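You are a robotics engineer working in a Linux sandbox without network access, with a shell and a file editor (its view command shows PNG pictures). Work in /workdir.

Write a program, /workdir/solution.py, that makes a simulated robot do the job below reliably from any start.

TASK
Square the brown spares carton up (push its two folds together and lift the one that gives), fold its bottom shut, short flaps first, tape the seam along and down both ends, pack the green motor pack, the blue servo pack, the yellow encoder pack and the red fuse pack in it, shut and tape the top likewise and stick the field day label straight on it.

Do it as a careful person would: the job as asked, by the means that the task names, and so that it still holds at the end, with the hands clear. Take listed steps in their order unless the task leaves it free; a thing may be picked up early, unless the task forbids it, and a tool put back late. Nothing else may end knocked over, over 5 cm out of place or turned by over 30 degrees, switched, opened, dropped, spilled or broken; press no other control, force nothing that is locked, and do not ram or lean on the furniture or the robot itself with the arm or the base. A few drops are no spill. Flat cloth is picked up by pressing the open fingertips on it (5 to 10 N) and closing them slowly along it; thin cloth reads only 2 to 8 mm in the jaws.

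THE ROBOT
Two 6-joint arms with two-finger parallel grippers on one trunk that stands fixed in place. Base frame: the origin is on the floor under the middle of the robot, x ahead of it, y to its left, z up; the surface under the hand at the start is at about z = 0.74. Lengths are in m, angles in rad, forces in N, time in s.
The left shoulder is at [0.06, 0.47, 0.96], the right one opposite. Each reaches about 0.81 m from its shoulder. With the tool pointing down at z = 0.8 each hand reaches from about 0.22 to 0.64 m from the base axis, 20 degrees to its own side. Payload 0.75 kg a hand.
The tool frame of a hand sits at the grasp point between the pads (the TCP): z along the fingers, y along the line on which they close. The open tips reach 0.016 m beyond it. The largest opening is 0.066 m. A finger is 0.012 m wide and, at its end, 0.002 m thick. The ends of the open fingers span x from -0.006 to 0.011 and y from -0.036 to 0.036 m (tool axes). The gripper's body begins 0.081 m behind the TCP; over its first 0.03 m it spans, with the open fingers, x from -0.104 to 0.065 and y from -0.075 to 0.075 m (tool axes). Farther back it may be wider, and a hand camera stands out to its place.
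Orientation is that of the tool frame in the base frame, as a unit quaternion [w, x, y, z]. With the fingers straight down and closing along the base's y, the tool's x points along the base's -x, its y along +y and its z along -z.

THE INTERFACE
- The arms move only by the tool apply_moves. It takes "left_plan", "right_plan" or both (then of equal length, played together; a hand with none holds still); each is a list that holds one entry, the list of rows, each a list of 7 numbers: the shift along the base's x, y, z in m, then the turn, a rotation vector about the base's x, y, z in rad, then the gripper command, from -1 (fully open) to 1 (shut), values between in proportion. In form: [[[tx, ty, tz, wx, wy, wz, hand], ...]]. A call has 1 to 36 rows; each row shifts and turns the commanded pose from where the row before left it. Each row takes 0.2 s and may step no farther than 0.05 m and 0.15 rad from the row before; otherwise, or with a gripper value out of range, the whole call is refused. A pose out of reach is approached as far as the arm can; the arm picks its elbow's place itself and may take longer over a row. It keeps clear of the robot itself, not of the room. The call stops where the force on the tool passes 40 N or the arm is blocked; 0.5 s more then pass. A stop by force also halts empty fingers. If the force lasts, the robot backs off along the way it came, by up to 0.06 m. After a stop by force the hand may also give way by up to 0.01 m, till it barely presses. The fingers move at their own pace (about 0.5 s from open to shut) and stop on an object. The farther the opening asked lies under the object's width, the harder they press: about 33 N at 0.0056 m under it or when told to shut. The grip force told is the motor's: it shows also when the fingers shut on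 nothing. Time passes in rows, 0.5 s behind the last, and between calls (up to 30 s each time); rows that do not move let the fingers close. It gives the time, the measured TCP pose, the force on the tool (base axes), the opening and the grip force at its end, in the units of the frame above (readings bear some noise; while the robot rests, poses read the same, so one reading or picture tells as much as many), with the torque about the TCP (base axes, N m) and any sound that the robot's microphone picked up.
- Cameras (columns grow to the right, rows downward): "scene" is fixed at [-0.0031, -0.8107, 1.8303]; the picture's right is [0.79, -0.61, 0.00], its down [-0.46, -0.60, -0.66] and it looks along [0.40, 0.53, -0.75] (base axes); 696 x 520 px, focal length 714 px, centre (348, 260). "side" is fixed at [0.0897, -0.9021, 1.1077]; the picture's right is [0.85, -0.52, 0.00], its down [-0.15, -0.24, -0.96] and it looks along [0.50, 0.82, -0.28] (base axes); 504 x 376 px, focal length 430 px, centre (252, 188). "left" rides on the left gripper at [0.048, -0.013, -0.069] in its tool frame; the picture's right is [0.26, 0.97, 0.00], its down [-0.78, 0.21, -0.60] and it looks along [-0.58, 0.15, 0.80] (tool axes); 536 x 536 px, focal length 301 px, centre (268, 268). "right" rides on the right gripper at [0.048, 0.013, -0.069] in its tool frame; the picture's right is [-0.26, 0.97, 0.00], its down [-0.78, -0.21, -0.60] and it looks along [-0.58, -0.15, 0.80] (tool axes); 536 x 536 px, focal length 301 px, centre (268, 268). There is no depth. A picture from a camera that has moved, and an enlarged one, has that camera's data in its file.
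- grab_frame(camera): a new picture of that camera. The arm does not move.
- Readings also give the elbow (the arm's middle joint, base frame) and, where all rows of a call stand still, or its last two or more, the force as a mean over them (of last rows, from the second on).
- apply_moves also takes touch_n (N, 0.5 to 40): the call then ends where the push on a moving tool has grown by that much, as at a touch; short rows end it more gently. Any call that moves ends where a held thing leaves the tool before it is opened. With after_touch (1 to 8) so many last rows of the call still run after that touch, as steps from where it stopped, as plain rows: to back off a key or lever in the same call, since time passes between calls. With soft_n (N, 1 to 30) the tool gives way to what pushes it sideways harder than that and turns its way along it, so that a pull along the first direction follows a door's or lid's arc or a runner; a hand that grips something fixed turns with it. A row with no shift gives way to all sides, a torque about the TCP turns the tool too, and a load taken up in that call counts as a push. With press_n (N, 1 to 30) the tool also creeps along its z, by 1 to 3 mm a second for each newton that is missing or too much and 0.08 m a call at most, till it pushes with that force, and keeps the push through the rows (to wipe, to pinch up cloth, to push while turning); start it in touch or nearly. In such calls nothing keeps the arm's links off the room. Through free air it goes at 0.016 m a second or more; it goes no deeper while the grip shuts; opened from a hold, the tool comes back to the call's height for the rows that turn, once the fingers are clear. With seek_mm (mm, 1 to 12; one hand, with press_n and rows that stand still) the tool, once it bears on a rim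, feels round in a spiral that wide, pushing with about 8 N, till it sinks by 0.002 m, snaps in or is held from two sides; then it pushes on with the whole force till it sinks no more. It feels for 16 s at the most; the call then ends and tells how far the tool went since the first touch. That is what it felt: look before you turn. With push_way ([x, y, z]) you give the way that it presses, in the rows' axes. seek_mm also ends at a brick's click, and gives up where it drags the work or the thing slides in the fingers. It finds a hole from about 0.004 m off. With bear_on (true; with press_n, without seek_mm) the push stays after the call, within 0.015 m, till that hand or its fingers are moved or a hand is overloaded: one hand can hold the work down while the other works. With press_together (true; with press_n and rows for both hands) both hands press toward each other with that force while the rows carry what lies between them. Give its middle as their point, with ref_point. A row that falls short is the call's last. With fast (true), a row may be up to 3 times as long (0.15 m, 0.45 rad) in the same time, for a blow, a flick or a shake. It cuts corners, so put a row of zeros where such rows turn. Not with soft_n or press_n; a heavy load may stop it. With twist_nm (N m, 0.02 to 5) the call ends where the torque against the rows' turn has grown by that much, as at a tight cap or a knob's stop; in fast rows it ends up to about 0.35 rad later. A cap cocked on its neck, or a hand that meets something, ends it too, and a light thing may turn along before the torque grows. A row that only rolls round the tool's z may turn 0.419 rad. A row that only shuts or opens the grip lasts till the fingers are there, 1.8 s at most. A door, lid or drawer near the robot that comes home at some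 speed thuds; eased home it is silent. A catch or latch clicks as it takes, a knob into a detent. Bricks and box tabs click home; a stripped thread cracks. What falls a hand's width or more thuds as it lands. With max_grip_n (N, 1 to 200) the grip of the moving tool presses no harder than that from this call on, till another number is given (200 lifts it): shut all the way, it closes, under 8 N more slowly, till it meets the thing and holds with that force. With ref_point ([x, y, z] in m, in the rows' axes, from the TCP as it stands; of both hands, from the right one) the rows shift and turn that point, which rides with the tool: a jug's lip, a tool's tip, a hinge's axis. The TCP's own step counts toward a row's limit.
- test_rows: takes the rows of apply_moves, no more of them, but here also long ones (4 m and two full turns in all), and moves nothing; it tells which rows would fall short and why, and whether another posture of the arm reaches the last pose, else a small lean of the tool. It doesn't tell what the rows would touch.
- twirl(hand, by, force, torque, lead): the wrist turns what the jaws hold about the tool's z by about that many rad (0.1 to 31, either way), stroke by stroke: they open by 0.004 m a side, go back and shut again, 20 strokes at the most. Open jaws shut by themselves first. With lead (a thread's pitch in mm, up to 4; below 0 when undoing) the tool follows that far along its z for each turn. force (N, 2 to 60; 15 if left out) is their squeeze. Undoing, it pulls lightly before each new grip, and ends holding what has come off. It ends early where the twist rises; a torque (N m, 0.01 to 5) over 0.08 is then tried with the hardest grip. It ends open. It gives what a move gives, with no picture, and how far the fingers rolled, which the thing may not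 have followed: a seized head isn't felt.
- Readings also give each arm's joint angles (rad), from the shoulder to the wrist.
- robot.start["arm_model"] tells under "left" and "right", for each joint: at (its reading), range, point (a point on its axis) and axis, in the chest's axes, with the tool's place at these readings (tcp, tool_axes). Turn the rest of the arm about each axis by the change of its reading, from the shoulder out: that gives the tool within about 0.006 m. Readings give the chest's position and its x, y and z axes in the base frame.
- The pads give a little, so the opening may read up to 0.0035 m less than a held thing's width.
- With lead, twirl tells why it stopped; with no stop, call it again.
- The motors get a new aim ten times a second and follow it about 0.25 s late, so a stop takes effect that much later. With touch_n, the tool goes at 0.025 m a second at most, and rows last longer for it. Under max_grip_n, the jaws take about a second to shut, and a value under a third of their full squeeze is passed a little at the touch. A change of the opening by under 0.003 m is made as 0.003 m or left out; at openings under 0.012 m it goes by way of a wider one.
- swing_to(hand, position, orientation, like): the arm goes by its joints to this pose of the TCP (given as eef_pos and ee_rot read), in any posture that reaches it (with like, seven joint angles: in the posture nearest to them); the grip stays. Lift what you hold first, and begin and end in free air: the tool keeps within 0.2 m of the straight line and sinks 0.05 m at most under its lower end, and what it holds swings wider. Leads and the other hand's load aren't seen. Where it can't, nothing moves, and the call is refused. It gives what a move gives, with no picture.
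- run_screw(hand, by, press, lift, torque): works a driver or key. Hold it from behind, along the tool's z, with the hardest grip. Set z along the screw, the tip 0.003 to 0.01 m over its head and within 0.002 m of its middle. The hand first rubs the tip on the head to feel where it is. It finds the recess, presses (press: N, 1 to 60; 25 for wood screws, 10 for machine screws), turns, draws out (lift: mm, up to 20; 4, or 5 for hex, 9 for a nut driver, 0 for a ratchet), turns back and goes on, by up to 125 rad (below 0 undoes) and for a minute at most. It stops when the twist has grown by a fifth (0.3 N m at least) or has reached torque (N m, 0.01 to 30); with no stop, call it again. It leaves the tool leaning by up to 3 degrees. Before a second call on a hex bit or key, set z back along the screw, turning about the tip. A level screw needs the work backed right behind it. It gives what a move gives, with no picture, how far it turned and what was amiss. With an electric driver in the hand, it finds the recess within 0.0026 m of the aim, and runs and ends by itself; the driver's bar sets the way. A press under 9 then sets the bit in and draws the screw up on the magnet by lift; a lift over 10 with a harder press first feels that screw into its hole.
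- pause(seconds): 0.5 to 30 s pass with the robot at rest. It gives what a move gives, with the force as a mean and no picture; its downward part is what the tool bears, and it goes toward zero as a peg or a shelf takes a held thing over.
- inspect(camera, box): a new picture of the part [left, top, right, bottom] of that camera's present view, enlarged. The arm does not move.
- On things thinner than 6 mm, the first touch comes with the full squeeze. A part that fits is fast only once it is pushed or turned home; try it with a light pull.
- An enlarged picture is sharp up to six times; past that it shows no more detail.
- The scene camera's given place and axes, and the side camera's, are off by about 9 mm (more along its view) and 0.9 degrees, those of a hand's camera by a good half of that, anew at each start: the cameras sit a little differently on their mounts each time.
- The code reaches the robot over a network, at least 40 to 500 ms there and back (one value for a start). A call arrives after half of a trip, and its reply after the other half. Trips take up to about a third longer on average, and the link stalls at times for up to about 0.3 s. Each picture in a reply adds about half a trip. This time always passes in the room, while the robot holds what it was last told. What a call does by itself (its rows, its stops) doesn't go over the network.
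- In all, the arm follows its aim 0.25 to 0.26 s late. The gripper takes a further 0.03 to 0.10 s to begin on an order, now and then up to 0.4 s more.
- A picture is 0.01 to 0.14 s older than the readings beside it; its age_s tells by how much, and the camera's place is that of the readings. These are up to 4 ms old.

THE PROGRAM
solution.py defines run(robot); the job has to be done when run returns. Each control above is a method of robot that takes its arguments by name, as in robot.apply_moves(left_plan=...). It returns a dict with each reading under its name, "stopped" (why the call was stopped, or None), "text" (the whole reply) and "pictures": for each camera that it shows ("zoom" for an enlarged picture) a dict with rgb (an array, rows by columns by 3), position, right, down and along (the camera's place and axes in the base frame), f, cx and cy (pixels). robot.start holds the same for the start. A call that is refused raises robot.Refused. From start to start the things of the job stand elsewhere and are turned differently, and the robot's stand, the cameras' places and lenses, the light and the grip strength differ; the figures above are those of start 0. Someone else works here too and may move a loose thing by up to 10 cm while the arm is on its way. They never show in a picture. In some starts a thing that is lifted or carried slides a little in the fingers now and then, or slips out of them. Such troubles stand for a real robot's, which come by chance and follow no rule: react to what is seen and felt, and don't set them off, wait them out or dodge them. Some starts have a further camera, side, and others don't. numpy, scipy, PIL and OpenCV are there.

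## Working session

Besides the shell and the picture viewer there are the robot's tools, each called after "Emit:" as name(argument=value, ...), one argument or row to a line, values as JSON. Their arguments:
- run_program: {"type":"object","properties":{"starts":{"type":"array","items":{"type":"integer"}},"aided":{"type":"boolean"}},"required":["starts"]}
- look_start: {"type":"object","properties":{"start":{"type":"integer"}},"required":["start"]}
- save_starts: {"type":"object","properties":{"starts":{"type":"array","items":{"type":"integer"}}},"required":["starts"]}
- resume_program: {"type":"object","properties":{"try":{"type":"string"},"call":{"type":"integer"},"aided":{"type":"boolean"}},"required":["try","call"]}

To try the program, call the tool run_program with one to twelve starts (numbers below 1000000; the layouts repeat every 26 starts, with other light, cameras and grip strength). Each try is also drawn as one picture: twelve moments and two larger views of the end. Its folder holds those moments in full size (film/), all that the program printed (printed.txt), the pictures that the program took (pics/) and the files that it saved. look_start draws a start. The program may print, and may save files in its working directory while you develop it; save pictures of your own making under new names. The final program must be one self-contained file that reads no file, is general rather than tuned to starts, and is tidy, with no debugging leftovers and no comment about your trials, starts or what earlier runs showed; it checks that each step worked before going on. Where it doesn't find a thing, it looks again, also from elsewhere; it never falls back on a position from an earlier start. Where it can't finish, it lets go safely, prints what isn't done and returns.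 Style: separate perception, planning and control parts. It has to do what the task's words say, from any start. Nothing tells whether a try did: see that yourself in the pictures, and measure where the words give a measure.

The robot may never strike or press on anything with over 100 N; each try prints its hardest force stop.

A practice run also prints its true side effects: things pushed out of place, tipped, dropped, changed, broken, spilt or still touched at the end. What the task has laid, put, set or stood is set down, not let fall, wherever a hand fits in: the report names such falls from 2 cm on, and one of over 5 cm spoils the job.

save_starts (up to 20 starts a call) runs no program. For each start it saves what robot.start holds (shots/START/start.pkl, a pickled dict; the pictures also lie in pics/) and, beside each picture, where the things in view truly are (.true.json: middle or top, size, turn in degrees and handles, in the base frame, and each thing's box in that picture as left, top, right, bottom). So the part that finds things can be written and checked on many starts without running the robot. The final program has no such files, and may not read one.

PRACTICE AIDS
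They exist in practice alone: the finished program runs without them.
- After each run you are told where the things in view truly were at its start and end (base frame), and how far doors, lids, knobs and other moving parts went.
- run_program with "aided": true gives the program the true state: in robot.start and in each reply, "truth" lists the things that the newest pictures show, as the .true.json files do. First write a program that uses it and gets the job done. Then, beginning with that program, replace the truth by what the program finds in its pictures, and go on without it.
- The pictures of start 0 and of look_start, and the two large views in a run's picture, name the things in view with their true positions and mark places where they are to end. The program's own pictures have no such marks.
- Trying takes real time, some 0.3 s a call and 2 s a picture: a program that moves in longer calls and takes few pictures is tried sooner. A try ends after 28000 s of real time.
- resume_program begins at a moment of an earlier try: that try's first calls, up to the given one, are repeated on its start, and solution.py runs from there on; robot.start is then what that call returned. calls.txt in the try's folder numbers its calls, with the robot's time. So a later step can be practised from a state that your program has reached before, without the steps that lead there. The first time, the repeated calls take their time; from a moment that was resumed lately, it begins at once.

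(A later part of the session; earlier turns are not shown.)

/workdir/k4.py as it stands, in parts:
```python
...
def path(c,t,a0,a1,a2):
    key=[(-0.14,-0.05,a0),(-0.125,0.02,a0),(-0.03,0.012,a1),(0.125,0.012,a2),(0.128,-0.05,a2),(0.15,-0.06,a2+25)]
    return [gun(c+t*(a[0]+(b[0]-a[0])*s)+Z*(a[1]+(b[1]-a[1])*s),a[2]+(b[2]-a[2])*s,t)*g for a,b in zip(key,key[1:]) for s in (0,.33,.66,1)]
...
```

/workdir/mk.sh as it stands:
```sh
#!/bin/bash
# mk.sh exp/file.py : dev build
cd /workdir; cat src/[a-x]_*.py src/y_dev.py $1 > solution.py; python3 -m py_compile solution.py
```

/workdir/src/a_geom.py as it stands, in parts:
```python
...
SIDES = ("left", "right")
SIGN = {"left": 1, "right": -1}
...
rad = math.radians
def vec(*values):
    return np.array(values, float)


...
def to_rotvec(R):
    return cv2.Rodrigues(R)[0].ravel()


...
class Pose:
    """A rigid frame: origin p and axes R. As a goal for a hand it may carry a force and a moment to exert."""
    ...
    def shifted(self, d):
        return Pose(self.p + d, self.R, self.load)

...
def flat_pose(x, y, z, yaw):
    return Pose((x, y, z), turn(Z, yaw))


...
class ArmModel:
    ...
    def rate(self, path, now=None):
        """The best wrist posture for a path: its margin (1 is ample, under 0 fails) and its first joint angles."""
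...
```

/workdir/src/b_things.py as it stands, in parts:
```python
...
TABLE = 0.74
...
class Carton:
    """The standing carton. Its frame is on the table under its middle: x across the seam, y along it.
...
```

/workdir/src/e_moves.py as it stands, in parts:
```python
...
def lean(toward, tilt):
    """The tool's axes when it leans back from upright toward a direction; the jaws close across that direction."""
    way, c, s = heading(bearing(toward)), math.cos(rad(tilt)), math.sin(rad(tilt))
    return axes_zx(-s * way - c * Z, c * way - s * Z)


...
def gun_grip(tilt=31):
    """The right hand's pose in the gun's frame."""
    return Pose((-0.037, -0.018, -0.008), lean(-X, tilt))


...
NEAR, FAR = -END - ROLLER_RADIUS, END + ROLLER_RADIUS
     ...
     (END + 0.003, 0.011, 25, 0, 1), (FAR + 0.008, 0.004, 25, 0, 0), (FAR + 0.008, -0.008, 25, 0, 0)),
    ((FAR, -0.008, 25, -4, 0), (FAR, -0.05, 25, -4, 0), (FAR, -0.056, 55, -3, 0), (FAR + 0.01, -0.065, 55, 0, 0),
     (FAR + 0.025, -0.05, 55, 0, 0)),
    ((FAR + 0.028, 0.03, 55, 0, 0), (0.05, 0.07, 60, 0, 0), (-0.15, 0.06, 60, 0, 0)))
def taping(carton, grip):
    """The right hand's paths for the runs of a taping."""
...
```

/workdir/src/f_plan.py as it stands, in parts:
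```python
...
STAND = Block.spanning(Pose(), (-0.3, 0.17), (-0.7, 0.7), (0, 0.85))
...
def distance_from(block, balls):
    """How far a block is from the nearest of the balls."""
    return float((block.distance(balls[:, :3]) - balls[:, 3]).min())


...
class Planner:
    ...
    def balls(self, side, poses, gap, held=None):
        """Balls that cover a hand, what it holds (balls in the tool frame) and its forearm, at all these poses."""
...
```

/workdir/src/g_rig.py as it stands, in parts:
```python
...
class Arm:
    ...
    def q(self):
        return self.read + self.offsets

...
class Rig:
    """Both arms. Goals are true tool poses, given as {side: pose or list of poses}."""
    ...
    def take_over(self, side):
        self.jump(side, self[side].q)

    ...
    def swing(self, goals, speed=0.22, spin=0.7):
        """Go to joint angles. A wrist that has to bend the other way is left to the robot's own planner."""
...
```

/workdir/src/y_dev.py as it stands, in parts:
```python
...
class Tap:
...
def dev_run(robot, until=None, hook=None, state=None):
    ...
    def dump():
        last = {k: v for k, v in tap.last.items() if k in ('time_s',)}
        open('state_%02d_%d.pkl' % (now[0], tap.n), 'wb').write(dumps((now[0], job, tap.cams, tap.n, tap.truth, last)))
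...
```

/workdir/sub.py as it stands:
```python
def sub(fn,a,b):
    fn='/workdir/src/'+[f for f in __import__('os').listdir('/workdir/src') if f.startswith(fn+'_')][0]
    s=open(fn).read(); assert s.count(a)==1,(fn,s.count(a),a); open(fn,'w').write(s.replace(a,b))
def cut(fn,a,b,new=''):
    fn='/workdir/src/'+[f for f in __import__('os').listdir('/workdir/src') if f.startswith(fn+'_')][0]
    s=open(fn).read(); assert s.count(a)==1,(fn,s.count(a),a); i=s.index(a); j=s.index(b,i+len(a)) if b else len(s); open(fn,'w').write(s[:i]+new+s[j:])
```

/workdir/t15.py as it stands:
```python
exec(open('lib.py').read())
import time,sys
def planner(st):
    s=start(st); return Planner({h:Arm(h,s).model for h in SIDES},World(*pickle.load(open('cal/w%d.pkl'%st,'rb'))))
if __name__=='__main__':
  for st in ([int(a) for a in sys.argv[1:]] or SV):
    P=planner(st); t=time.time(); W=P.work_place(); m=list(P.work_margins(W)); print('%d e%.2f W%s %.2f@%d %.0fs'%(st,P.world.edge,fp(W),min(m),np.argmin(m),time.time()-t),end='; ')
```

```bash
cd /workdir && cat > exp/p.py <<'E'
def run(robot):
    rig=Rig(robot); res=[]
    for s in SIDES: rig.take_over(s)
    home={s:Pose((0.33,SIGN[s]*0.40,1.06),lean(vec(-1,SIGN[s]*0.4,0),10)) for s in SIDES}
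    rig.swing({s:rig[s].model.rate([home[s]],rig[s].q)[1] for s in SIDES})
    pl=Planner({h:rig[h].model for h in SIDES},None); s='right'; a=rig[s]
    c=Carton(flat_pose(0.38,-0.18,TABLE,rad(30)),False,(0,0,0,0)); path=sum(taping(c,gun_grip()),[])
    rig.swing({s:a.model.rate([p.shifted(Z*0.15) for p in path])[1]})
    def test(P):
        if a.model.rate([P])[0]<0.0: return None
        pts=[a.sent,P.shifted(Z*0.15),P]
        rows=[[*map(float,q.p-p.p),*map(float,to_rotvec(q.R@p.R.T)),-1.0] for p,q in zip(pts,pts[1:])]
        t=robot.test_rows(right_plan=[rows])['text']; res.append((P.p,P.R,t))
        return 'body' not in t
    for k in (1,9,11,12,15,17,18):
        o='%d wrist %s d=%.3f:'%(k,path[k].p-a.model.hand*path[k].R[:,2],distance_from(STAND,pl.balls(s,[path[k]],0.02)))
        for dx in (0,-0.04):
            last='>0.1'
            for dz in np.arange(0,0.101,0.01):
                r=test(path[k].shifted(vec(dx,0,-dz)))
                if not r: last='%.2f%s'%(dz,'?' if r is None else ''); break
            o+=' '+last
        print(o)
    pickle.dump(res,open('probe.pkl','wb'))
E
./mk.sh exp/p.py
```

```text
(no output)
```

Emit:
run_program(
  starts=[8],
)

```text
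start 8: the program ran to its end; ended at 57 s after 122 calls; force stops 0; side effects: none; picture: runs/060_start8/film.png
truly, at the start (base frame, m): brown spares carton middle [0.383, -0.287, 0.742], turned -7.0 degrees; green motor pack middle [0.329, 0.038, 0.76], turned -167.0 degrees; brown spares carton inside top [0.377, -0.331, 0.818], turned -7.0 degrees; blue servo pack middle [0.58, -0.101, 0.757], turned 53.0 degrees; yellow encoder pack middle [0.421, -0.121, 0.759], turned 109.0 degrees; red fuse pack middle [0.402, 0.117, 0.752], turned 161.0 degrees; field day label middle [0.501, 0.013, 0.815], turned -90.0 degrees; brown spares carton left bottom flap middle [0.337, -0.367, 0.748], turned to 0.0 degrees (shut 90.0, open 0.0); brown spares carton front bottom flap middle [0.371, -0.375, 0.742], turned to 0.0 degrees (shut 90.0, open 0.0); brown spares carton left wall middle [0.348, -0.282, 0.748], turned to 2.0 degrees (shut 90.0, open 0.0); brown spares carton back bottom flap middle [0.52, -0.394, 0.751], turned to 0.0 degrees (shut 90.0, open 0.0); brown spares carton back wall middle [0.532, -0.306, 0.751], turned to 178.0 degrees (shut 90.0, open 0.0); brown spares carton left top flap middle [0.359, -0.198, 0.748], turned to 0.0 degrees (shut 90.0, open 0.0); brown spares carton right bottom flap middle [0.555, -0.395, 0.744], turned to -0.0 degrees (shut 90.0, open 0.0); brown spares carton front top flap middle [0.394, -0.199, 0.742], turned to 0.0 degrees (shut 90.0, open 0.0); red tape gun middle [0.433, -0.629, 0.769], turned 15.0 degrees
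truly, at the end (base frame, m): brown spares carton middle [0.383, -0.287, 0.742], turned -7.0 degrees; green motor pack middle [0.329, 0.038, 0.76], turned -167.0 degrees; brown spares carton inside top [0.377, -0.331, 0.818], turned -7.0 degrees; blue servo pack middle [0.58, -0.101, 0.757], turned 53.0 degrees; yellow encoder pack middle [0.421, -0.121, 0.759], turned 109.0 degrees; red fuse pack middle [0.402, 0.117, 0.752], turned 161.0 degrees; field day label middle [0.501, 0.013, 0.815], turned -90.0 degrees; parcel tape roll middle [0.53, 0.23, 0.764], turned 90.0 degrees
truly, parts that move: brown spares carton left bottom flap turns from 90 (shut) to 0 (open) degrees: 0 at the start, 0 to 0 on the way, 0 at the end; brown spares carton front bottom flap turns from 90 (shut) to 0 (open) degrees: 0 at the start, 0 to 0 on the way, 0 at the end; brown spares carton left wall turns from 90 (shut) to 0 (open) degrees: 2 at the start, 2 to 2 on the way, 2 at the end; brown spares carton back bottom flap turns from 90 (shut) to 0 (open) degrees: 0 at the start, 0 to 0 on the way, 0 at the end; brown spares carton back wall turns from 90 (shut) to 0 (open) degrees: 178 at the start, 178 to 178 on the way, 178 at the end; brown spares carton left top flap turns from 90 (shut) to 0 (open) degrees: 0 at the start, 0 to 0 on the way, 0 at the end; brown spares carton right bottom flap turns from 90 (shut) to 0 (open) degrees: -0 at the start, -0 to -0 on the way, -0 at the end; brown spares carton front top flap turns from 90 (shut) to 0 (open) degrees: 0 at the start, 0 to 0 on the way, 0 at the end
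1 wrist [ 0.253 -0.286  1.05 ] d=0.138: >0.1 >0.1
9 wrist [ 0.207 -0.207  1.117] d=0.164: >0.1 >0.1
11 wrist [0.076 0.02  1.026] d=0.080: 0.09 0.09
12 wrist [0.064 0.041 1.006] d=0.061: 0.08 0.08
15 wrist [0.051 0.063 0.986] d=0.041: 0.06 0.06
17 wrist [0.055 0.056 0.944] d=-0.001: 0.01 0.01
18 wrist [ 0.109 -0.036  1.039] d=0.071: 0.08 0.08
```

```bash
cd /workdir && ls exp src_exp; grep -l "snap" runs/*/log.txt runs/*/printed.txt 2>/dev/null | head -30; cat exp/e37.py | head -70; cat src_exp/y_dev_old.py | grep -n "def gunstate" -A22
```

```text
exp:
e1.py
e10.py
e11.py
e12.py
e13.py
e14.py
e15.py
e16.py
e17.py
e18.py
e19.py
e2.py
e20.py
e21.py
e22.py
e23.py
e24.py
e25.py
e26.py
e27.py
e28.py
e29.py
e3.py
e30.py
e31.py
e32.py
e33.py
e34.py
e35.py
e36.py
e37.py
e38.py
e4.py
e5.py
e6.py
e7.py
e8.py
e9.py
h26.py
h30.py
p.py
r.py
s1.py

src_exp:
a_geom.py
b_view.py
c_rig.py
y_dev.py
y_dev_old.py
runs/041_start25/log.txt
runs/048_start25/log.txt
runs/005_start25/printed.txt
runs/048_start25/printed.txt
def run(robot):
    tap,rig=begin(robot,'049:268'); dry=robot.start.get('dry'); a=rig['left']; t=tap.truth['field day label']; print(t,tap.truth.get('label feeder'))
    L=flat_pose(*t['centre'],rad(t['yaw']+90)).shifted(SH); u=L.R[:,0]
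    for k in (1,-1): print(k,a.model.rate([(L*lgrip(20,k)).shifted(-u*0.05+Z*0.1),L*lgrip(20,k)]))
    G=L*lgrip(20,-1); z=G.R[:,2]
    def st(tag,c=None):
        snap(tap,tag,'side',a.pose(vec(0,0,0.04)),0.22); save(tap,tag,cview(tap,'left').rgb); t=tap.truth['field day label']; print(tag,t['centre'],t['yaw'],t.get('tilt'),t['size'],a.gap,tap.last['left_finger_force'],tap.n)
    rig.set_jaws({'left':0.03}); rig.swing({'left':at(lean(rad(150),rad(30)),TIP,(0.42,0.15,1.0))}); rig.swing({'left':[G.shifted(-u*0.05+Z*0.15),G]}); rig.go({'left':G.shifted(-u*0.04)}); rig.settle(['left']); st('near')
    rig.go({'left':G},speed=0.04); rig.settle(['left']); st('at'); rig.set_jaws({'left':0}); st('shut')
    rig.go({'left':G.shifted(-u*0.03+Z*0.015)},speed=0.02); st('pull')
    rig.go({'left':G.shifted(-u*0.08+Z*0.06)},speed=0.03); st('off')
171:def gunstate(tap, g, tag=''):
172-    """In-hand error of the gun from truth."""
173-    a = tap.rig['right']; tap.grab_frame(camera='right'); t = tap.truth['red tape gun']; G = a.pose * g.inv()
174-    c, h = G.inv()(np.array(t['centre'])), G.inv()(np.array(t['handles'][0])); d = c - h
175-    print(tag, 'gun c', (c * 1000).round(), 'pitch %.1f pry %.1f' % (math.degrees(math.atan2(d[2], d[0])), math.degrees(math.atan2(d[1], d[0]) - math.atan2(0.0173, 0.0937))), 'gap', a.gap, 'm', tap.last['right_moment'], 'f', a.force, '' if 'red tape gun' in tap.fresh else 'stale', tap.n)
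176-
177-
178-def lean(az, tau):
179-    """Tool leaning back toward az by tau; jaws close across."""
180-    b = heading(az); return axes_zx(-b * math.sin(tau) - Z * math.cos(tau), b * math.cos(tau) - Z * math.sin(tau))
181-def tapes(tap):
182-    for k, t in tap.truth.items():
183-        if 'tape' in k and 'roll' not in k and k in tap.fresh: print('   ', k, {a: b for a, b in t.items() if a not in ('name', 'box')})
184-SG = {'left': 1, 'right': -1}
185-def fork(s, c, yaw, roll, out=0.0, F=0.0):
186-    e = heading(yaw + math.pi / 2); o = e * SG[s]
187-    R = turn(e, roll) @ lean(bearing(o), rad(90 - 10 * math.cos(roll)))
188-    return at(R, TIP, c + o * (0.1135 + out)).pushing(-o * F)
189-def carry_path(s, c0, yaw0, c1, yaw1, r0, roll, zc, F):
190-    hi0, hi1 = vec(*c0[:2], zc), vec(*c1[:2], zc)
191-    return [fork(s, c0, yaw0, r0, 0, F)] + [fork(s, hi0 + (hi1 - hi0) * k, yaw0 + (yaw1 - yaw0) * k, r0 + roll * k, 0, F) for k in np.linspace(0, 1, 9)] + [fork(s, c1, yaw1, r0 + roll, 0, F)]
192-def box2(tap):
193-    """Standing carton from its wall truths."""
```

```bash
cd /workdir && cat exp/e34.py exp/e36.py | cut -c1-330; grep -h "snap\|rip" runs/041_start25/log.txt runs/048_start25/log.txt | cut -c1-260
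```

```text
def run(robot):
    tap,rig=begin(robot,'050:287'); dry=robot.start.get('dry'); B=bst(tap,'start'); W=flat_pose(0.425,-0.18,0.74,rad(30))
    dcarry(rig,B,W); B=bst(tap,'moved'); B=W if dry else B
    ex,ey=B.R[:,0],B.R[:,1]; H=0.103
    def out(s,th,r=0.056,dz=0,F=0,da=0):
        t=rad(th); k=SG[s]; R=lean(bearing(ey*SG[s]),rad(45 if s=='left' else 25))
        return at(R,TIP,B((k*(0.077+r*math.sin(t)-0.005*math.cos(t)-da),0.07,H+r*math.cos(t)+0.002*math.sin(t)+dz))).pushing(F*(k*ex*math.cos(t)-Z*math.sin(t)))
    arc=lambda s,a,b: [out(s,t,F=6*min(1,t/53)) for t in np.linspace(a,b,5)[1:]]
    rig.go({s:rig[s].aim.shifted(Z*0.05) for s in SIDES},jaws={s:0 for s in SIDES})
    print([rig[s].model.rate([out(s,0,dz=0.06,da=0.015)]+arc(s,0,105))[0] for s in SIDES])
    rig.swing({s:[out(s,0,dz=0.06,da=0.015)]+arc(s,0,105) for s in SIDES}); show(rig); print([rig[s].q for s in SIDES])
    rig.go({s:out(s,0,da=0.015) for s in SIDES}); bst(tap,'in'); snap(tap,'in','scene',B((0,0,0.15)),0.6)
    a=0
    for b in (45,80,108):
        rig.go({s:arc(s,a,b) for s in SIDES},speed=0.05); bst(tap,str(b)); a=b
    snap(tap,'out','scene',B((0,0,0.15)),0.6); show(rig)
    rig.go({s:[out(s,70),out(s,40),out(s,40,dz=0.08)] for s in SIDES},speed=0.08); bst(tap,'free'); snap(tap,'free','scene',B((0,0,0.15)),0.6)
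    home={'left':at(lean(rad(150),rad(15)),TIP,(0.36,0.27,0.93)),'right':at(lean(rad(-150),rad(15)),TIP,(0.33,-0.3,1.0))}
    rig.go({'right':home['right'].turned(turn(Z,rad(40)))}); rig.go({'left':home['left']})
    B=W if dry else bst(tap,'b'); t=B.R[:,1]
    for n,a,s,z,off,tilt in (('green motor pack',0.029,0,0.007,0.005,0),('yellow encoder pack',-0.029,0.025,0.007,0.012,0),('red fuse pack',0.029,0,0.047,0.005,0)):
        tap.grab_frame(camera='scene'); Hs=flat_pose(0.37,0.035,0.74+SIZE[n][2]/2,rad(210))
        dpick(rig,'left',n,ppose(tap,n),pgrip(n)); dplace(rig,'left',n,Hs,pgrip(n)); rig.go({'left':home['left']}); tap.grab_frame(camera='scene'); print(tap.truth[n]['centre'],tap.truth[n]['yaw'])
        g=pgrip(n,off,rad(8)); dpick(rig,'right',n,Hs if dry else ppose(tap,n),g,0.2); B=W if dry else bst(tap,'up')
        x=0 if z>0.02 else rad(10)*np.sign(a); P=Pose(B((a,s,z+SIZE[n][2]/2+abs(x)*SIZE[n][1]/2)),B.R@turn(Y,-x)@turn(Z,rad(-90)))
        G=P*g; print('lean',B.R.T@-G.R[:,2])
        dplace(rig,'right',n,P,g,0.2,back=0); bst(tap,'put'); rig.go({'right':home['right'].turned(turn(Z,rad(40)))}); snap(tap,n[:3],'scene',B((0,0,0.1)),0.45); print(B.inv()(ppose(tap,n).p),tap.truth[n]['yaw'],n in tap.fresh)
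    print(tap.n)
def run(robot):
    tap,rig=begin(robot,'051:385'); dry=robot.start.get('dry'); B=flat_pose(0.41,-0.189,0.74,rad(26)).shifted(SH)
    home={'left':at(lean(rad(150),rad(15)),TIP,(0.36,0.27,0.93)),'right':at(lean(rad(-150),rad(15)),TIP,(0.33,-0.3,1.0)).turned(turn(Z,rad(40)))}
    tap.truth['blue servo pack']=dict(centre=[0.478,0.376,0.757],yaw=-173)
    for n,a,s,z,off,yaw in (('blue servo pack',-0.029,-0.04,0.007,-0.016,-90),('red fuse pack',0.029,0,0.047,0,180)):
        Hs=flat_pose(0.37,0.035,0.74+SIZE[n][2]/2,rad(210))
        dpick(rig,'left',n,ppose(tap,n).shifted(SH),pgrip(n)); dplace(rig,'left',n,Hs,pgrip(n)); rig.go({'left':home['left']})
        g=pgrip(n,off,rad(8)); dpick(rig,'right',n,Hs,g,0.2)
        x=0 if z>0.02 else rad(10)*np.sign(a); P=Pose(B((a,s,z+SIZE[n][2]/2+abs(x)*SIZE[n][1]/2)),B.R@turn(Y,-x)@turn(Z,rad(yaw)))
        dplace(rig,'right',n,P,g,0.2,back=0); bst(tap,'put'); print(B.inv()(ppose(tap,n).p+SH),tap.truth[n]['yaw'],n in tap.fresh)
    rig.go({'right':home['right']}); snap(tap,'packed','scene',B((0,0,0.1)),0.45); H=0.099
    arc=lambda s: [short(B,H,s,t,r=0.036+0.02*max(0,1-t/40),F=8*min(1,max(t,0)/53)) for t in np.linspace(-15,150,12)]
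    rig.set_jaws({s:0.02 for s in SIDES}); rig.swing({s:[short(B,H,s,-20,0.056,0.08)]+arc(s) for s in SIDES})
    rig.go({s:arc(s)[0] for s in SIDES}); rig.go({s:arc(s)[1:] for s in SIDES},speed=0.04); rig.pause(10); bst(tap,'150'); show(rig)
    rig.go({s:[short(B,H,s,100),short(B,H,s,55),short(B,H,s,55,dz=0.05)] for s in SIDES},speed=0.08); B2=bst(tap,'free'); H=0.103
    arc=lambda s,a,b: [long(B,H,s,t,F=6*min(1,max(0,(t+50)/80))) for t in np.linspace(a,b,5)[1:]]
    rig.set_jaws({s:0 for s in SIDES}); rig.swing({s:[long(B,H,s,-65,dz=0.06,da=0.012)]+arc(s,-65,90) for s in SIDES})
    rig.go({s:long(B,H,s,-65,da=0.012) for s in SIDES}); a=-65
    for b in (-10,20,45,90):
        rig.go({s:arc(s,a,b) for s in SIDES},speed=0.05); bst(tap,str(b)); show(rig); a=b
        if b==45 and not dry and tap.truth['carton front top flap']['now']<15: return
    rig.pause(8); snap(tap,'long','scene',B((0,0,0.1)),0.5)
    rig.go({s:[long(B,H,s,70),long(B,H,s,30),long(B,H,s,30,dz=0.05)] for s in SIDES},speed=0.08); bst(tap,'free'); snap(tap,'free','scene',B((0,0,0.1)),0.5)
255 apply_moves [('r', 5)] {} t=353.3 stop=None | l p[0.4482, 0.0985, 0.9284] f[-5.7, 3.2, 1.1] m[0.07, -0.08, 0.08] g0.0/25.9 | r p[0.4107, 0.0693, 1.0727] f[-3.7, -9.3, -6.0] m[0.14, -0.09, 0.05] g0.0218/33.1 || heard: snap; stops so far: 3, the hardest at 4
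232 apply_moves [('r', 19)] {} t=358.3 stop=None | l p[0.4486, -0.1024, 0.9248] f[-0.1, 0.3, 25.4] m[-0.25, 0.04, -0.01] g0.0/25.5 | r p[0.2776, 0.0661, 1.0391] f[-1.0, 1.4, -1.9] m[0.21, 0.21, -0.1] g0.0218/32.6 || heard: rip; stops so far: 3, the hardest at 
236 apply_moves [('r', 2)] {} t=360.3 stop=None | l p[0.4485, -0.1024, 0.9248] f[-1.4, 0.5, 26.3] m[-0.3, 0.09, -0.02] g0.0/25.4 | r p[0.2781, 0.0603, 1.0222] f[-2.6, 13.9, -5.1] m[0.87, 0.55, 0.14] g0.0218/32.7 || heard: rip; stops so far: 3, the hardest at 4
238 apply_moves [('r', 11)] {} t=363.1 stop=None | l p[0.4484, -0.1024, 0.9248] f[0.1, 0.9, 25.2] m[-0.27, 0.08, -0.01] g0.0/25.9 | r p[0.2782, 0.0606, 0.9871] f[-4.6, 5.5, -1.3] m[0.72, 0.52, -0.06] g0.0218/32.6 || heard: rip; stops so far: 3, the hardest at 
245 apply_moves [('r', 8)] {} t=370.1 stop=None | l p[0.4482, -0.1024, 0.9247] f[-0.3, 0.0, 25.9] m[-0.24, 0.04, -0.05] g0.0/26.0 | r p[0.3205, 0.001, 1.0354] f[-1.8, 10.4, -1.9] m[0.67, 0.26, 0.1] g0.0218/32.9 || heard: snap; stops so far: 3, the hardest at 4
```

```bash
cd /workdir && grep -l "snap" exp/*.py | xargs grep -l "rip\|roller\|gp(" ; ls runs/048_start25 | head -60; cat runs/048_start25/printed.txt | cut -c1-220 | head -80
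```

```text
exp/e1.py
exp/e15.py
exp/e34.py
exp/e36.py
exp/e37.py
calls.txt
film
film.png
first.pkl
log.txt
pics
printed.txt
recs.jsonl
s_001_50.png
s_002_away.png
s_004_l.png
solution.py
v_003.pkl
round s 135 h 2 lat 1 al 25.4 roll -0.7  gun c [-0.  1. -1.] pitch -0.1 pry 0.9 gap 0.0218 m [0.21, 0.21, -0.1] f [-1.   1.4 -1.9]  233
    ['rip'] [ 1.51  0.74  1.04 -1.33  1.48 -2.58] [0.429, -0.18, 0.911] -57.0
settled s 131 h -9 lat 2 al 24.7 roll -0.1  gun c [-1.  1. -0.] pitch 0.2 pry 0.9 gap 0.0218 m [0.21, 0.06, 0.01] f [-0.3 -0.6 -2.4]  235
    ['rip'] [ 1.51  0.76  1.05 -1.33  1.48 -2.57] [0.429, -0.18, 0.911] -57.0
in s 126 h -13 lat -4 al 23.9 roll -0.0  gun c [-1.  1.  1.] pitch 0.5 pry 0.0 gap 0.0218 m [0.87, 0.55, 0.14] f [-2.6 13.9 -5.1]  237
    ['rip'] [ 1.51  0.75  1.1  -1.34  1.48 -2.55] [0.429, -0.18, 0.911] -57.0
50 s 126 h -48 lat -3 al 24.4 roll -0.4  gun c [-0.  1.  1.] pitch -0.1 pry 0.6 gap 0.0218 m [0.72, 0.52, -0.06] f [-4.6  5.5 -1.3]  239
    ['rip'] [ 1.51  0.78  1.15 -1.35  1.45 -2.45] [0.429, -0.18, 0.911] -57.0
al35 s 126 h -57 lat -4 al 33.9 roll 0.4  gun c [-1.  1.  0.] pitch -0.2 pry 0.4 gap 0.0218 m [0.63, 0.34, 0.05] f [-2.   9.4 -5. ]  242
    [] [ 1.48  0.65  1.27 -1.28  1.35 -2.36] [0.429, -0.18, 0.911] -57.0
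al45 s 126 h -58 lat -5 al 44.2 roll 0.2  gun c [-0. -2.  1.] pitch -0.0 pry 0.6 gap 0.0218 m [0.71, 0.36, 0.08] f [-1.4 10.9 -4.7]  244
    [] [ 1.42  0.51  1.39 -1.21  1.24 -2.27] [0.429, -0.18, 0.911] -57.0
al55 s 129 h -58 lat -2 al 53.9 roll 0.1  gun c [ 1. -1.  1.] pitch 0.3 pry 0.3 gap 0.0218 m [0.67, 0.26, 0.1] f [-1.8 10.4 -1.9]  246
    ['snap'] [ 1.36  0.37  1.51 -1.15  1.1  -2.2 ] [0.431, -0.179, 0.911] -57.0
pull s 134 h -67 lat 0 al 54.9 roll 0.2  gun c [-0. -1.  0.] pitch 0.6 pry 0.4 gap 0.0218 m [0.13, 0.08, -0.05] f [-0.8 -3.2 -3.3]  248
    ['snap'] [ 1.36  0.4   1.49 -1.14  1.1  -2.18] [0.431, -0.179, 0.911] -57.0
away s 149 h -53 lat 0 al 55.2 roll -0.0  gun c [ 1. -1.  1.] pitch 0.1 pry 0.4 gap 0.0218 m [0.23, 0.04, 0.09] f [-1.6 -5.5 -5. ]  250
    [] [ 1.38  0.42  1.41 -1.12  1.14 -2.22] [0.431, -0.179, 0.911] -57.0
252
```

```bash
cd /workdir && cat exp/h30.py exp/e31.py exp/e32.py | cut -c1-300
```

```text
def run(robot):
    tap,rig=begin(robot,'045:210'); a=rig['right']; B=box(tap); t=B.R[:,1]; TOP=0.179; END=0.1135; r=0.012
    g=(grasp(31,-0.037).inv()*Pose((0.005,-0.002,0.001),turn(Y,rad(6)))).inv()
    def P(s,h,al=85,F=(0,0,0)):
        p=B((0,s,TOP+h)); G=gun(p,al,t); return (G*g).pushing(Z*4.5,G((0.025,0.005,0))).pushing(np.array(F,float),p)
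    def heard(): return [l.split('heard: ')[1].split(';')[0] for l in open('log.txt').readlines()[-4:] if 'heard' in l]
    def st(tag,pic=True):
        G=a.pose*g.inv(); r=B.inv()(G(ROLLER)); print(tag,'s %.0f h %.0f lat %.0f al %.1f roll %.1f'%(r[1]*1000,(r[2]-TOP)*1000,r[0]*1000,math.degrees(math.atan2(-G.R[2,0],-G.R[:,0]@t)),math.degrees(G.R[2,2])),end=' '); gunstate(tap,g)
        if pic: snap(tap,tag,'scene',G(ROLLER)+Z*0.03,0.4)
        print('   ',heard(),a.q.round(2),tap.truth['carton inside']['top'],tap.truth['carton inside']['yaw'])
def run(robot):
    tap,rig=begin(robot,'046:231'); a=rig['right']; B=box(tap); t=B.R[:,1]; TOP=0.179; END=0.1135; r=0.012
    g=(grasp(31,-0.037).inv()*Pose((0.005,-0.002,0.001),turn(Y,rad(6)))).inv()
    def P(s,h,al=85,F=(0,0,0)):
        p=B((0,s,TOP+h)); G=gun(p,al,t); return (G*g).pushing(Z*4.5,G((0.025,0.005,0))).pushing(np.array(F,float),p)
    def heard(): return [l.split('heard: ')[1].split(';')[0] for l in open('log.txt').readlines()[-4:] if 'heard' in l]
    def st(tag,pic=True):
        G=a.pose*g.inv(); r=B.inv()(G(ROLLER)); print(tag,'s %.0f h %.0f lat %.0f al %.1f roll %.1f'%(r[1]*1000,(r[2]-TOP)*1000,r[0]*1000,math.degrees(math.atan2(-G.R[2,0],-G.R[:,0]@t)),math.degrees(G.R[2,2])),end=' '); gunstate(tap,g)
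        if pic: snap(tap,tag,'scene',G(ROLLER)+Z*0.03,0.4)
        print('   ',heard(),a.q.round(2),tap.truth['carton inside']['top'],tap.truth['carton inside']['yaw'])
    A=25
    rig.go({'right':[P(0.108,r,A,F=-Z*4),P(END+0.003,r-0.001,A,F=-Z*1),P(END+r+0.008,0.004,A),P(END+r+0.008,-0.008,A)]},speed=0.02); st('round',False)
    rig.settle(['right'],tries=1); st('settled',False)
    rig.go({'right':P(END+r,-0.008,A,F=-t*4)},speed=0.02); st('in',False)
    rig.go({'right':P(END+r,-0.05,A,F=-t*4)},speed=0.02); st('50')
    for al in (35,45,55):
        rig.go({'right':P(END+r,-0.05-(al-25)*0.0002,al,F=-t*3)},speed=0.02,spin=0.2); st('al%d'%al,False)
    rig.go({'right':P(END+r+0.01,-0.065,55)},speed=0.02); st('pull',False)
    rig.go({'right':P(END+r+0.025,-0.05,55)},speed=0.03); st('away')
    save(tap,'l',cview(tap,'left').rgb); print(tap.n)
def run(robot):
    tap,rig=begin(robot,'048:252'); a=rig['right']; B=box(tap); t=B.R[:,1]; TOP=0.179; END=0.1135; r=0.012
    g=(grasp(31,-0.037).inv()*Pose((0.005,-0.002,0.001),turn(Y,rad(6)))).inv()
    def P(s,h,al=85,F=(0,0,0)):
        p=B((0,s,TOP+h)); G=gun(p,al,t); return (G*g).pushing(Z*4.5,G((0.025,0.005,0))).pushing(np.array(F,float),p)
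    def heard(): return [l.split('heard: ')[1].split(';')[0] for l in open('log.txt').readlines()[-4:] if 'heard' in l]
    def st(tag,pic=True):
        G=a.pose*g.inv(); r=B.inv()(G(ROLLER)); print(tag,'s %.0f h %.0f lat %.0f al %.1f roll %.1f'%(r[1]*1000,(r[2]-TOP)*1000,r[0]*1000,math.degrees(math.atan2(-G.R[2,0],-G.R[:,0]@t)),math.degrees(G.R[2,2])),end=' '); gunstate(tap,g)
        if pic: snap(tap,tag,'scene',G(ROLLER)+Z*0.03,0.4)
        print('   ',heard(),a.q.round(2),tap.truth['carton inside']['top'],tap.truth['carton inside']['yaw'])
    rig.go({'right':[P(END+0.04,0.03,55),P(0.05,0.07,60),P(-0.15,0.05,60)]},speed=0.12)
    rig.go({'left':rig['left'].aim.slack().shifted(Z*0.05+t*0.03)},speed=0.06)
    G=flat_pose(0.544,-0.566,0.769,rad(10)); W=lambda dz,k=1: (G*g).shifted(Z*dz).pushing(Z*4.5*k,G((0.025,0.005,dz)))
    rig.swing({'right':[W(0.2),W(0)]},spin=0.4); rig.go({'right':W(0.025)}); rig.settle(['right']); gunstate(tap,g,'over')
    rig.go({'right':[W(0),W(-0.002,0)]},speed=0.03); gunstate(tap,g,'down'); rig.set_jaws({'right':0.055}); rig.go({'right':[W(0.03,0).shifted(-G.R[:,0]*0.015),W(0.22,0)]},speed=0.1); gunstate(tap,g,'off'); print(tap.truth['red tape gun'])
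    V=at(lean(bearing(t),rad(50)),TIP,B((0,END+0.10,TOP+0.02)))
    rig.set_jaws({'left':0.066}); rig.swing({'left':V.shifted(Z*0.03)}); save(tap,'far',cview(tap,'left').rgb); print(tap.n)
    B=box(tap); c0=B((0,0,0.115)); c1=vec(0.43,-0.17,0.74+0.0055+0.173-0.115); best=[]
    for r0 in (-180,-90,0,90):
        for roll in (180,-180):
            for y1 in (15,30):
                print(r0,roll,y1,[round(rig[s].model.rate([fork(s,c0+Z*0.15,B.yaw,rad(r0),0.03)]+carry_path(s,c0,B.yaw,c1,rad(y1),rad(r0),rad(roll),0.91,7)+[fork(s,c1+Z*0.15,rad(y1),rad(r0+roll),0.03)])[0],1) for s in SIDES],end='; ')
```

```bash
cd /workdir && cat > ed.py <<'E'
from sub import *
sub('e','''    ((FAR, -0.008, 25, -4, 0), (FAR, -0.05, 25, -4, 0), (FAR, -0.056, 55, -3, 0), (FAR + 0.01, -0.065, 55, 0, 0),
     (FAR + 0.025, -0.05, 55, 0, 0)),''','''    ((FAR, -0.008, 25, -4, 0), (FAR, -0.025, 26, -4, 0), (FAR, -0.05, 36, -4, 0), (FAR, -0.056, 55, -3, 0),
     (FAR + 0.01, -0.065, 55, 0, 0), (FAR + 0.025, -0.05, 55, 0, 0)),''')
E
python3 ed.py && python3 t15.py 8 11 12 0; cat > exp/r.py <<'E'
def run(robot): dev_run(robot, until=6)
E
./mk.sh exp/r.py
```

```text
8 e0.23 W(0.370 -0.200 25.0) 0.38@62 8s; 11 e0.29 W(0.410 -0.140 35.0) 0.43@23 21s; 12 e0.29 W(0.390 -0.180 30.0) 0.43@0 9s; 0 e0.29 W(0.400 -0.180 30.0) 0.62@11 4s; 
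```

Emit:
run_program(
  starts=[0,8],
  aided=true,
)

```text
start 0: the program ran to its end; ended at 203 s after 152 calls; force stops 0; side effects: none; picture: runs/061_start0/film.png
truly, at the start (base frame, m): green motor pack middle [0.368, -0.038, 0.76], turned -35.0 degrees; brown spares carton inside top [0.482, -0.208, 0.818], turned -84.0 degrees; blue servo pack middle [0.516, -0.033, 0.757], turned 90.0 degrees; yellow encoder pack middle [0.45, 0.188, 0.759], turned 167.0 degrees; red fuse pack middle [0.363, 0.071, 0.752], turned -14.0 degrees; field day label middle [0.581, 0.077, 0.815], turned -91.0 degrees; brown spares carton back bottom flap middle [0.455, -0.362, 0.751], turned to 0.0 degrees (shut 90.0, open 0.0); brown spares carton right bottom flap middle [0.463, -0.397, 0.744], turned to -0.0 degrees (shut 90.0, open 0.0); brown spares carton back wall middle [0.543, -0.352, 0.751], turned to 178.0 degrees (shut 90.0, open 0.0); brown spares carton right wall middle [0.547, -0.387, 0.744], turned to 2.0 degrees (shut 90.0, open 0.0); brown spares carton front bottom flap middle [0.438, -0.213, 0.742], turned to 0.0 degrees (shut 90.0, open 0.0); brown spares carton left bottom flap middle [0.438, -0.178, 0.748], turned to 0.0 degrees (shut 90.0, open 0.0); label feeder middle [0.617, 0.076, 0.777], turned -91.0 degrees; brown spares carton back top flap middle [0.631, -0.342, 0.751], turned to 0.0 degrees (shut 90.0, open 0.0); brown spares carton right top flap middle [0.631, -0.378, 0.744], turned to -0.0 degrees (shut 90.0, open 0.0); brown spares carton left wall middle [0.522, -0.168, 0.748], turned to 2.0 degrees (shut 90.0, open 0.0)
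truly, at the end (base frame, m): brown spares carton middle [0.531, -0.216, 0.742], turned -86.0 degrees; green motor pack middle [0.439, 0.365, 0.76], turned -16.0 degrees; brown spares carton inside top [0.487, -0.219, 0.818], turned -86.0 degrees; blue servo pack middle [0.55, -0.067, 0.757], turned 112.0 degrees; yellow encoder pack middle [0.45, 0.188, 0.759], turned 167.0 degrees; red fuse pack middle [0.378, 0.281, 0.752], turned 149.0 degrees; field day label middle [0.581, 0.077, 0.815], turned -91.0 degrees; label feeder middle [0.617, 0.076, 0.777], turned -91.0 degrees; brown spares carton left wall middle [0.529, -0.181, 0.748], turned to 2.0 degrees (shut 90.0, open 0.0); brown spares carton left bottom flap middle [0.444, -0.187, 0.748], turned to 0.0 degrees (shut 90.0, open 0.0); brown spares carton left top flap middle [0.614, -0.175, 0.748], turned to 0.0 degrees (shut 90.0, open 0.0); brown spares carton front bottom flap middle [0.443, -0.222, 0.742], turned to 0.0 degrees (shut 90.0, open 0.0); brown spares carton front top flap middle [0.62, -0.21, 0.742], turned to 0.0 degrees (shut 90.0, open 0.0); parcel tape roll middle [0.58, 0.28, 0.764], turned 90.0 degrees
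truly, parts that move: brown spares carton back bottom flap turns from 90 (shut) to 0 (open) degrees: 0 at the start, 0 to 0 on the way, 0 at the end; brown spares carton right bottom flap turns from 90 (shut) to 0 (open) degrees: -0 at the start, -0 to -0 on the way, -0 at the end; brown spares carton back wall turns from 90 (shut) to 0 (open) degrees: 178 at the start, 178 to 178 on the way, 178 at the end; brown spares carton right wall turns from 90 (shut) to 0 (open) degrees: 2 at the start, 2 to 2 on the way, 2 at the end; brown spares carton front bottom flap turns from 90 (shut) to 0 (open) degrees: 0 at the start, 0 to 0 on the way, 0 at the end; brown spares carton left bottom flap turns from 90 (shut) to 0 (open) degrees: 0 at the start, 0 to 0 on the way, 0 at the end; brown spares carton back top flap turns from 90 (shut) to 0 (open) degrees: 0 at the start, 0 to 0 on the way, 0 at the end; brown spares carton right top flap turns from 90 (shut) to 0 (open) degrees: -0 at the start, -0 to -0 on the way, -0 at the end
Trouble in making room: the jaws missed the blue pack.
Trouble in making room: the jaws missed the blue pack.
Trouble in making room: the jaws missed the blue pack.
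Trouble in making room: it found no way there; nothing moved.
Trouble in making room: there is no room or no reach to take the blue pack.
FAILED at 1 151

start 8: the program ran to its end; ended at 565 s after 303 calls; force stops 5, the hardest at 40 N; side effects: none; picture: runs/061_start8/film.png
truly, at the start (base frame, m): brown spares carton middle [0.383, -0.287, 0.742], turned -7.0 degrees; green motor pack middle [0.329, 0.038, 0.76], turned -167.0 degrees; brown spares carton inside top [0.377, -0.331, 0.818], turned -7.0 degrees; blue servo pack middle [0.58, -0.101, 0.757], turned 53.0 degrees; yellow encoder pack middle [0.421, -0.121, 0.759], turned 109.0 degrees; red fuse pack middle [0.402, 0.117, 0.752], turned 161.0 degrees; field day label middle [0.501, 0.013, 0.815], turned -90.0 degrees; brown spares carton left bottom flap middle [0.337, -0.367, 0.748], turned to 0.0 degrees (shut 90.0, open 0.0); brown spares carton front bottom flap middle [0.371, -0.375, 0.742], turned to 0.0 degrees (shut 90.0, open 0.0); brown spares carton left wall middle [0.348, -0.282, 0.748], turned to 2.0 degrees (shut 90.0, open 0.0); brown spares carton back bottom flap middle [0.52, -0.394, 0.751], turned to 0.0 degrees (shut 90.0, open 0.0); brown spares carton back wall middle [0.532, -0.306, 0.751], turned to 178.0 degrees (shut 90.0, open 0.0); brown spares carton left top flap middle [0.359, -0.198, 0.748], turned to 0.0 degrees (shut 90.0, open 0.0); brown spares carton right bottom flap middle [0.555, -0.395, 0.744], turned to -0.0 degrees (shut 90.0, open 0.0); brown spares carton front top flap middle [0.394, -0.199, 0.742], turned to 0.0 degrees (shut 90.0, open 0.0); red tape gun middle [0.433, -0.629, 0.769], turned 15.0 degrees
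truly, at the end (base frame, m): brown spares carton middle [0.338, -0.134, 0.742], turned -87.0 degrees; green motor pack middle [0.419, 0.342, 0.76], turned -19.0 degrees; brown spares carton inside top [0.293, -0.136, 0.818], turned -87.0 degrees; blue servo pack middle [0.556, 0.387, 0.757], turned 171.0 degrees; yellow encoder pack middle [0.296, 0.302, 0.759], turned 100.0 degrees; red fuse pack middle [0.395, 0.244, 0.752], turned -42.0 degrees; field day label middle [0.501, 0.013, 0.815], turned -90.0 degrees; brown spares carton right wall middle [0.346, -0.319, 0.744], turned to 2.0 degrees (shut 90.0, open 0.0); brown spares carton left wall middle [0.336, -0.099, 0.748], turned to 2.0 degrees (shut 90.0, open 0.0); brown spares carton back wall middle [0.345, -0.284, 0.751], turned to 178.0 degrees (shut 90.0, open 0.0); brown spares carton right top flap middle [0.431, -0.315, 0.744], turned to -0.1 degrees (shut 90.0, open 0.0); brown spares carton right bottom flap middle [0.261, -0.323, 0.744], turned to -0.0 degrees (shut 90.0, open 0.0); brown spares carton left top flap middle [0.421, -0.095, 0.748], turned to 0.1 degrees (shut 90.0, open 0.0); brown spares carton left bottom flap middle [0.251, -0.103, 0.748], turned to 0.0 degrees (shut 90.0, open 0.0); brown spares carton back top flap middle [0.433, -0.28, 0.751], turned to 0.5 degrees (shut 90.0, open 0.0); label feeder middle [0.537, 0.013, 0.777], turned -90.0 degrees
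truly, parts that move: brown spares carton left bottom flap turns from 90 (shut) to 0 (open) degrees: 0 at the start, 0 to 0 on the way, 0 at the end; brown spares carton front bottom flap turns from 90 (shut) to 0 (open) degrees: 0 at the start, 0 to 0.1 on the way, 0.1 at the end; brown spares carton left wall turns from 90 (shut) to 0 (open) degrees: 2 at the start, 2 to 2 on the way, 2 at the end; brown spares carton back bottom flap turns from 90 (shut) to 0 (open) degrees: 0 at the start, 0 to 0.7 on the way, 0.4 at the end; brown spares carton back wall turns from 90 (shut) to 0 (open) degrees: 178 at the start, 178 to 178 on the way, 178 at the end; brown spares carton left top flap turns from 90 (shut) to 0 (open) degrees: 0 at the start, 0 to 0.6 on the way, 0.1 at the end; brown spares carton right bottom flap turns from 90 (shut) to 0 (open) degrees: -0 at the start, -0.2 to -0 on the way, -0 at the end; brown spares carton front top flap turns from 90 (shut) to 0 (open) degrees: 0 at the start, -0.1 to 0.1 on the way, 0.1 at the end
Trouble in squaring the carton up: stopped in row 3 (left hand): the force on the tool passed its limit at 40 N (the readings are from after the stop); the commanded pose is now the measured one.
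Trouble in squaring the carton up: stopped in row 3 (left hand): the force on the tool passed its limit at 40 N (the readings are from after the stop); the commanded pose is now the measured one.
Trouble in squaring the carton up: stopped in row 3 (left hand): the force on the tool passed its limit at 40 N (the readings are from after the stop); the commanded pose is now the measured one.
Trouble in squaring the carton up: stopped in row 4 (left hand): the force on the tool passed its limit at 40 N (the readings are from after the stop); the commanded pose is now the measured one.
Trouble in squaring the carton up: stopped in row 3 (left hand): the force on the tool passed its limit at 40 N (the readings are from after the stop); the commanded pose is now the measured one.
FAILED at 2 303
```

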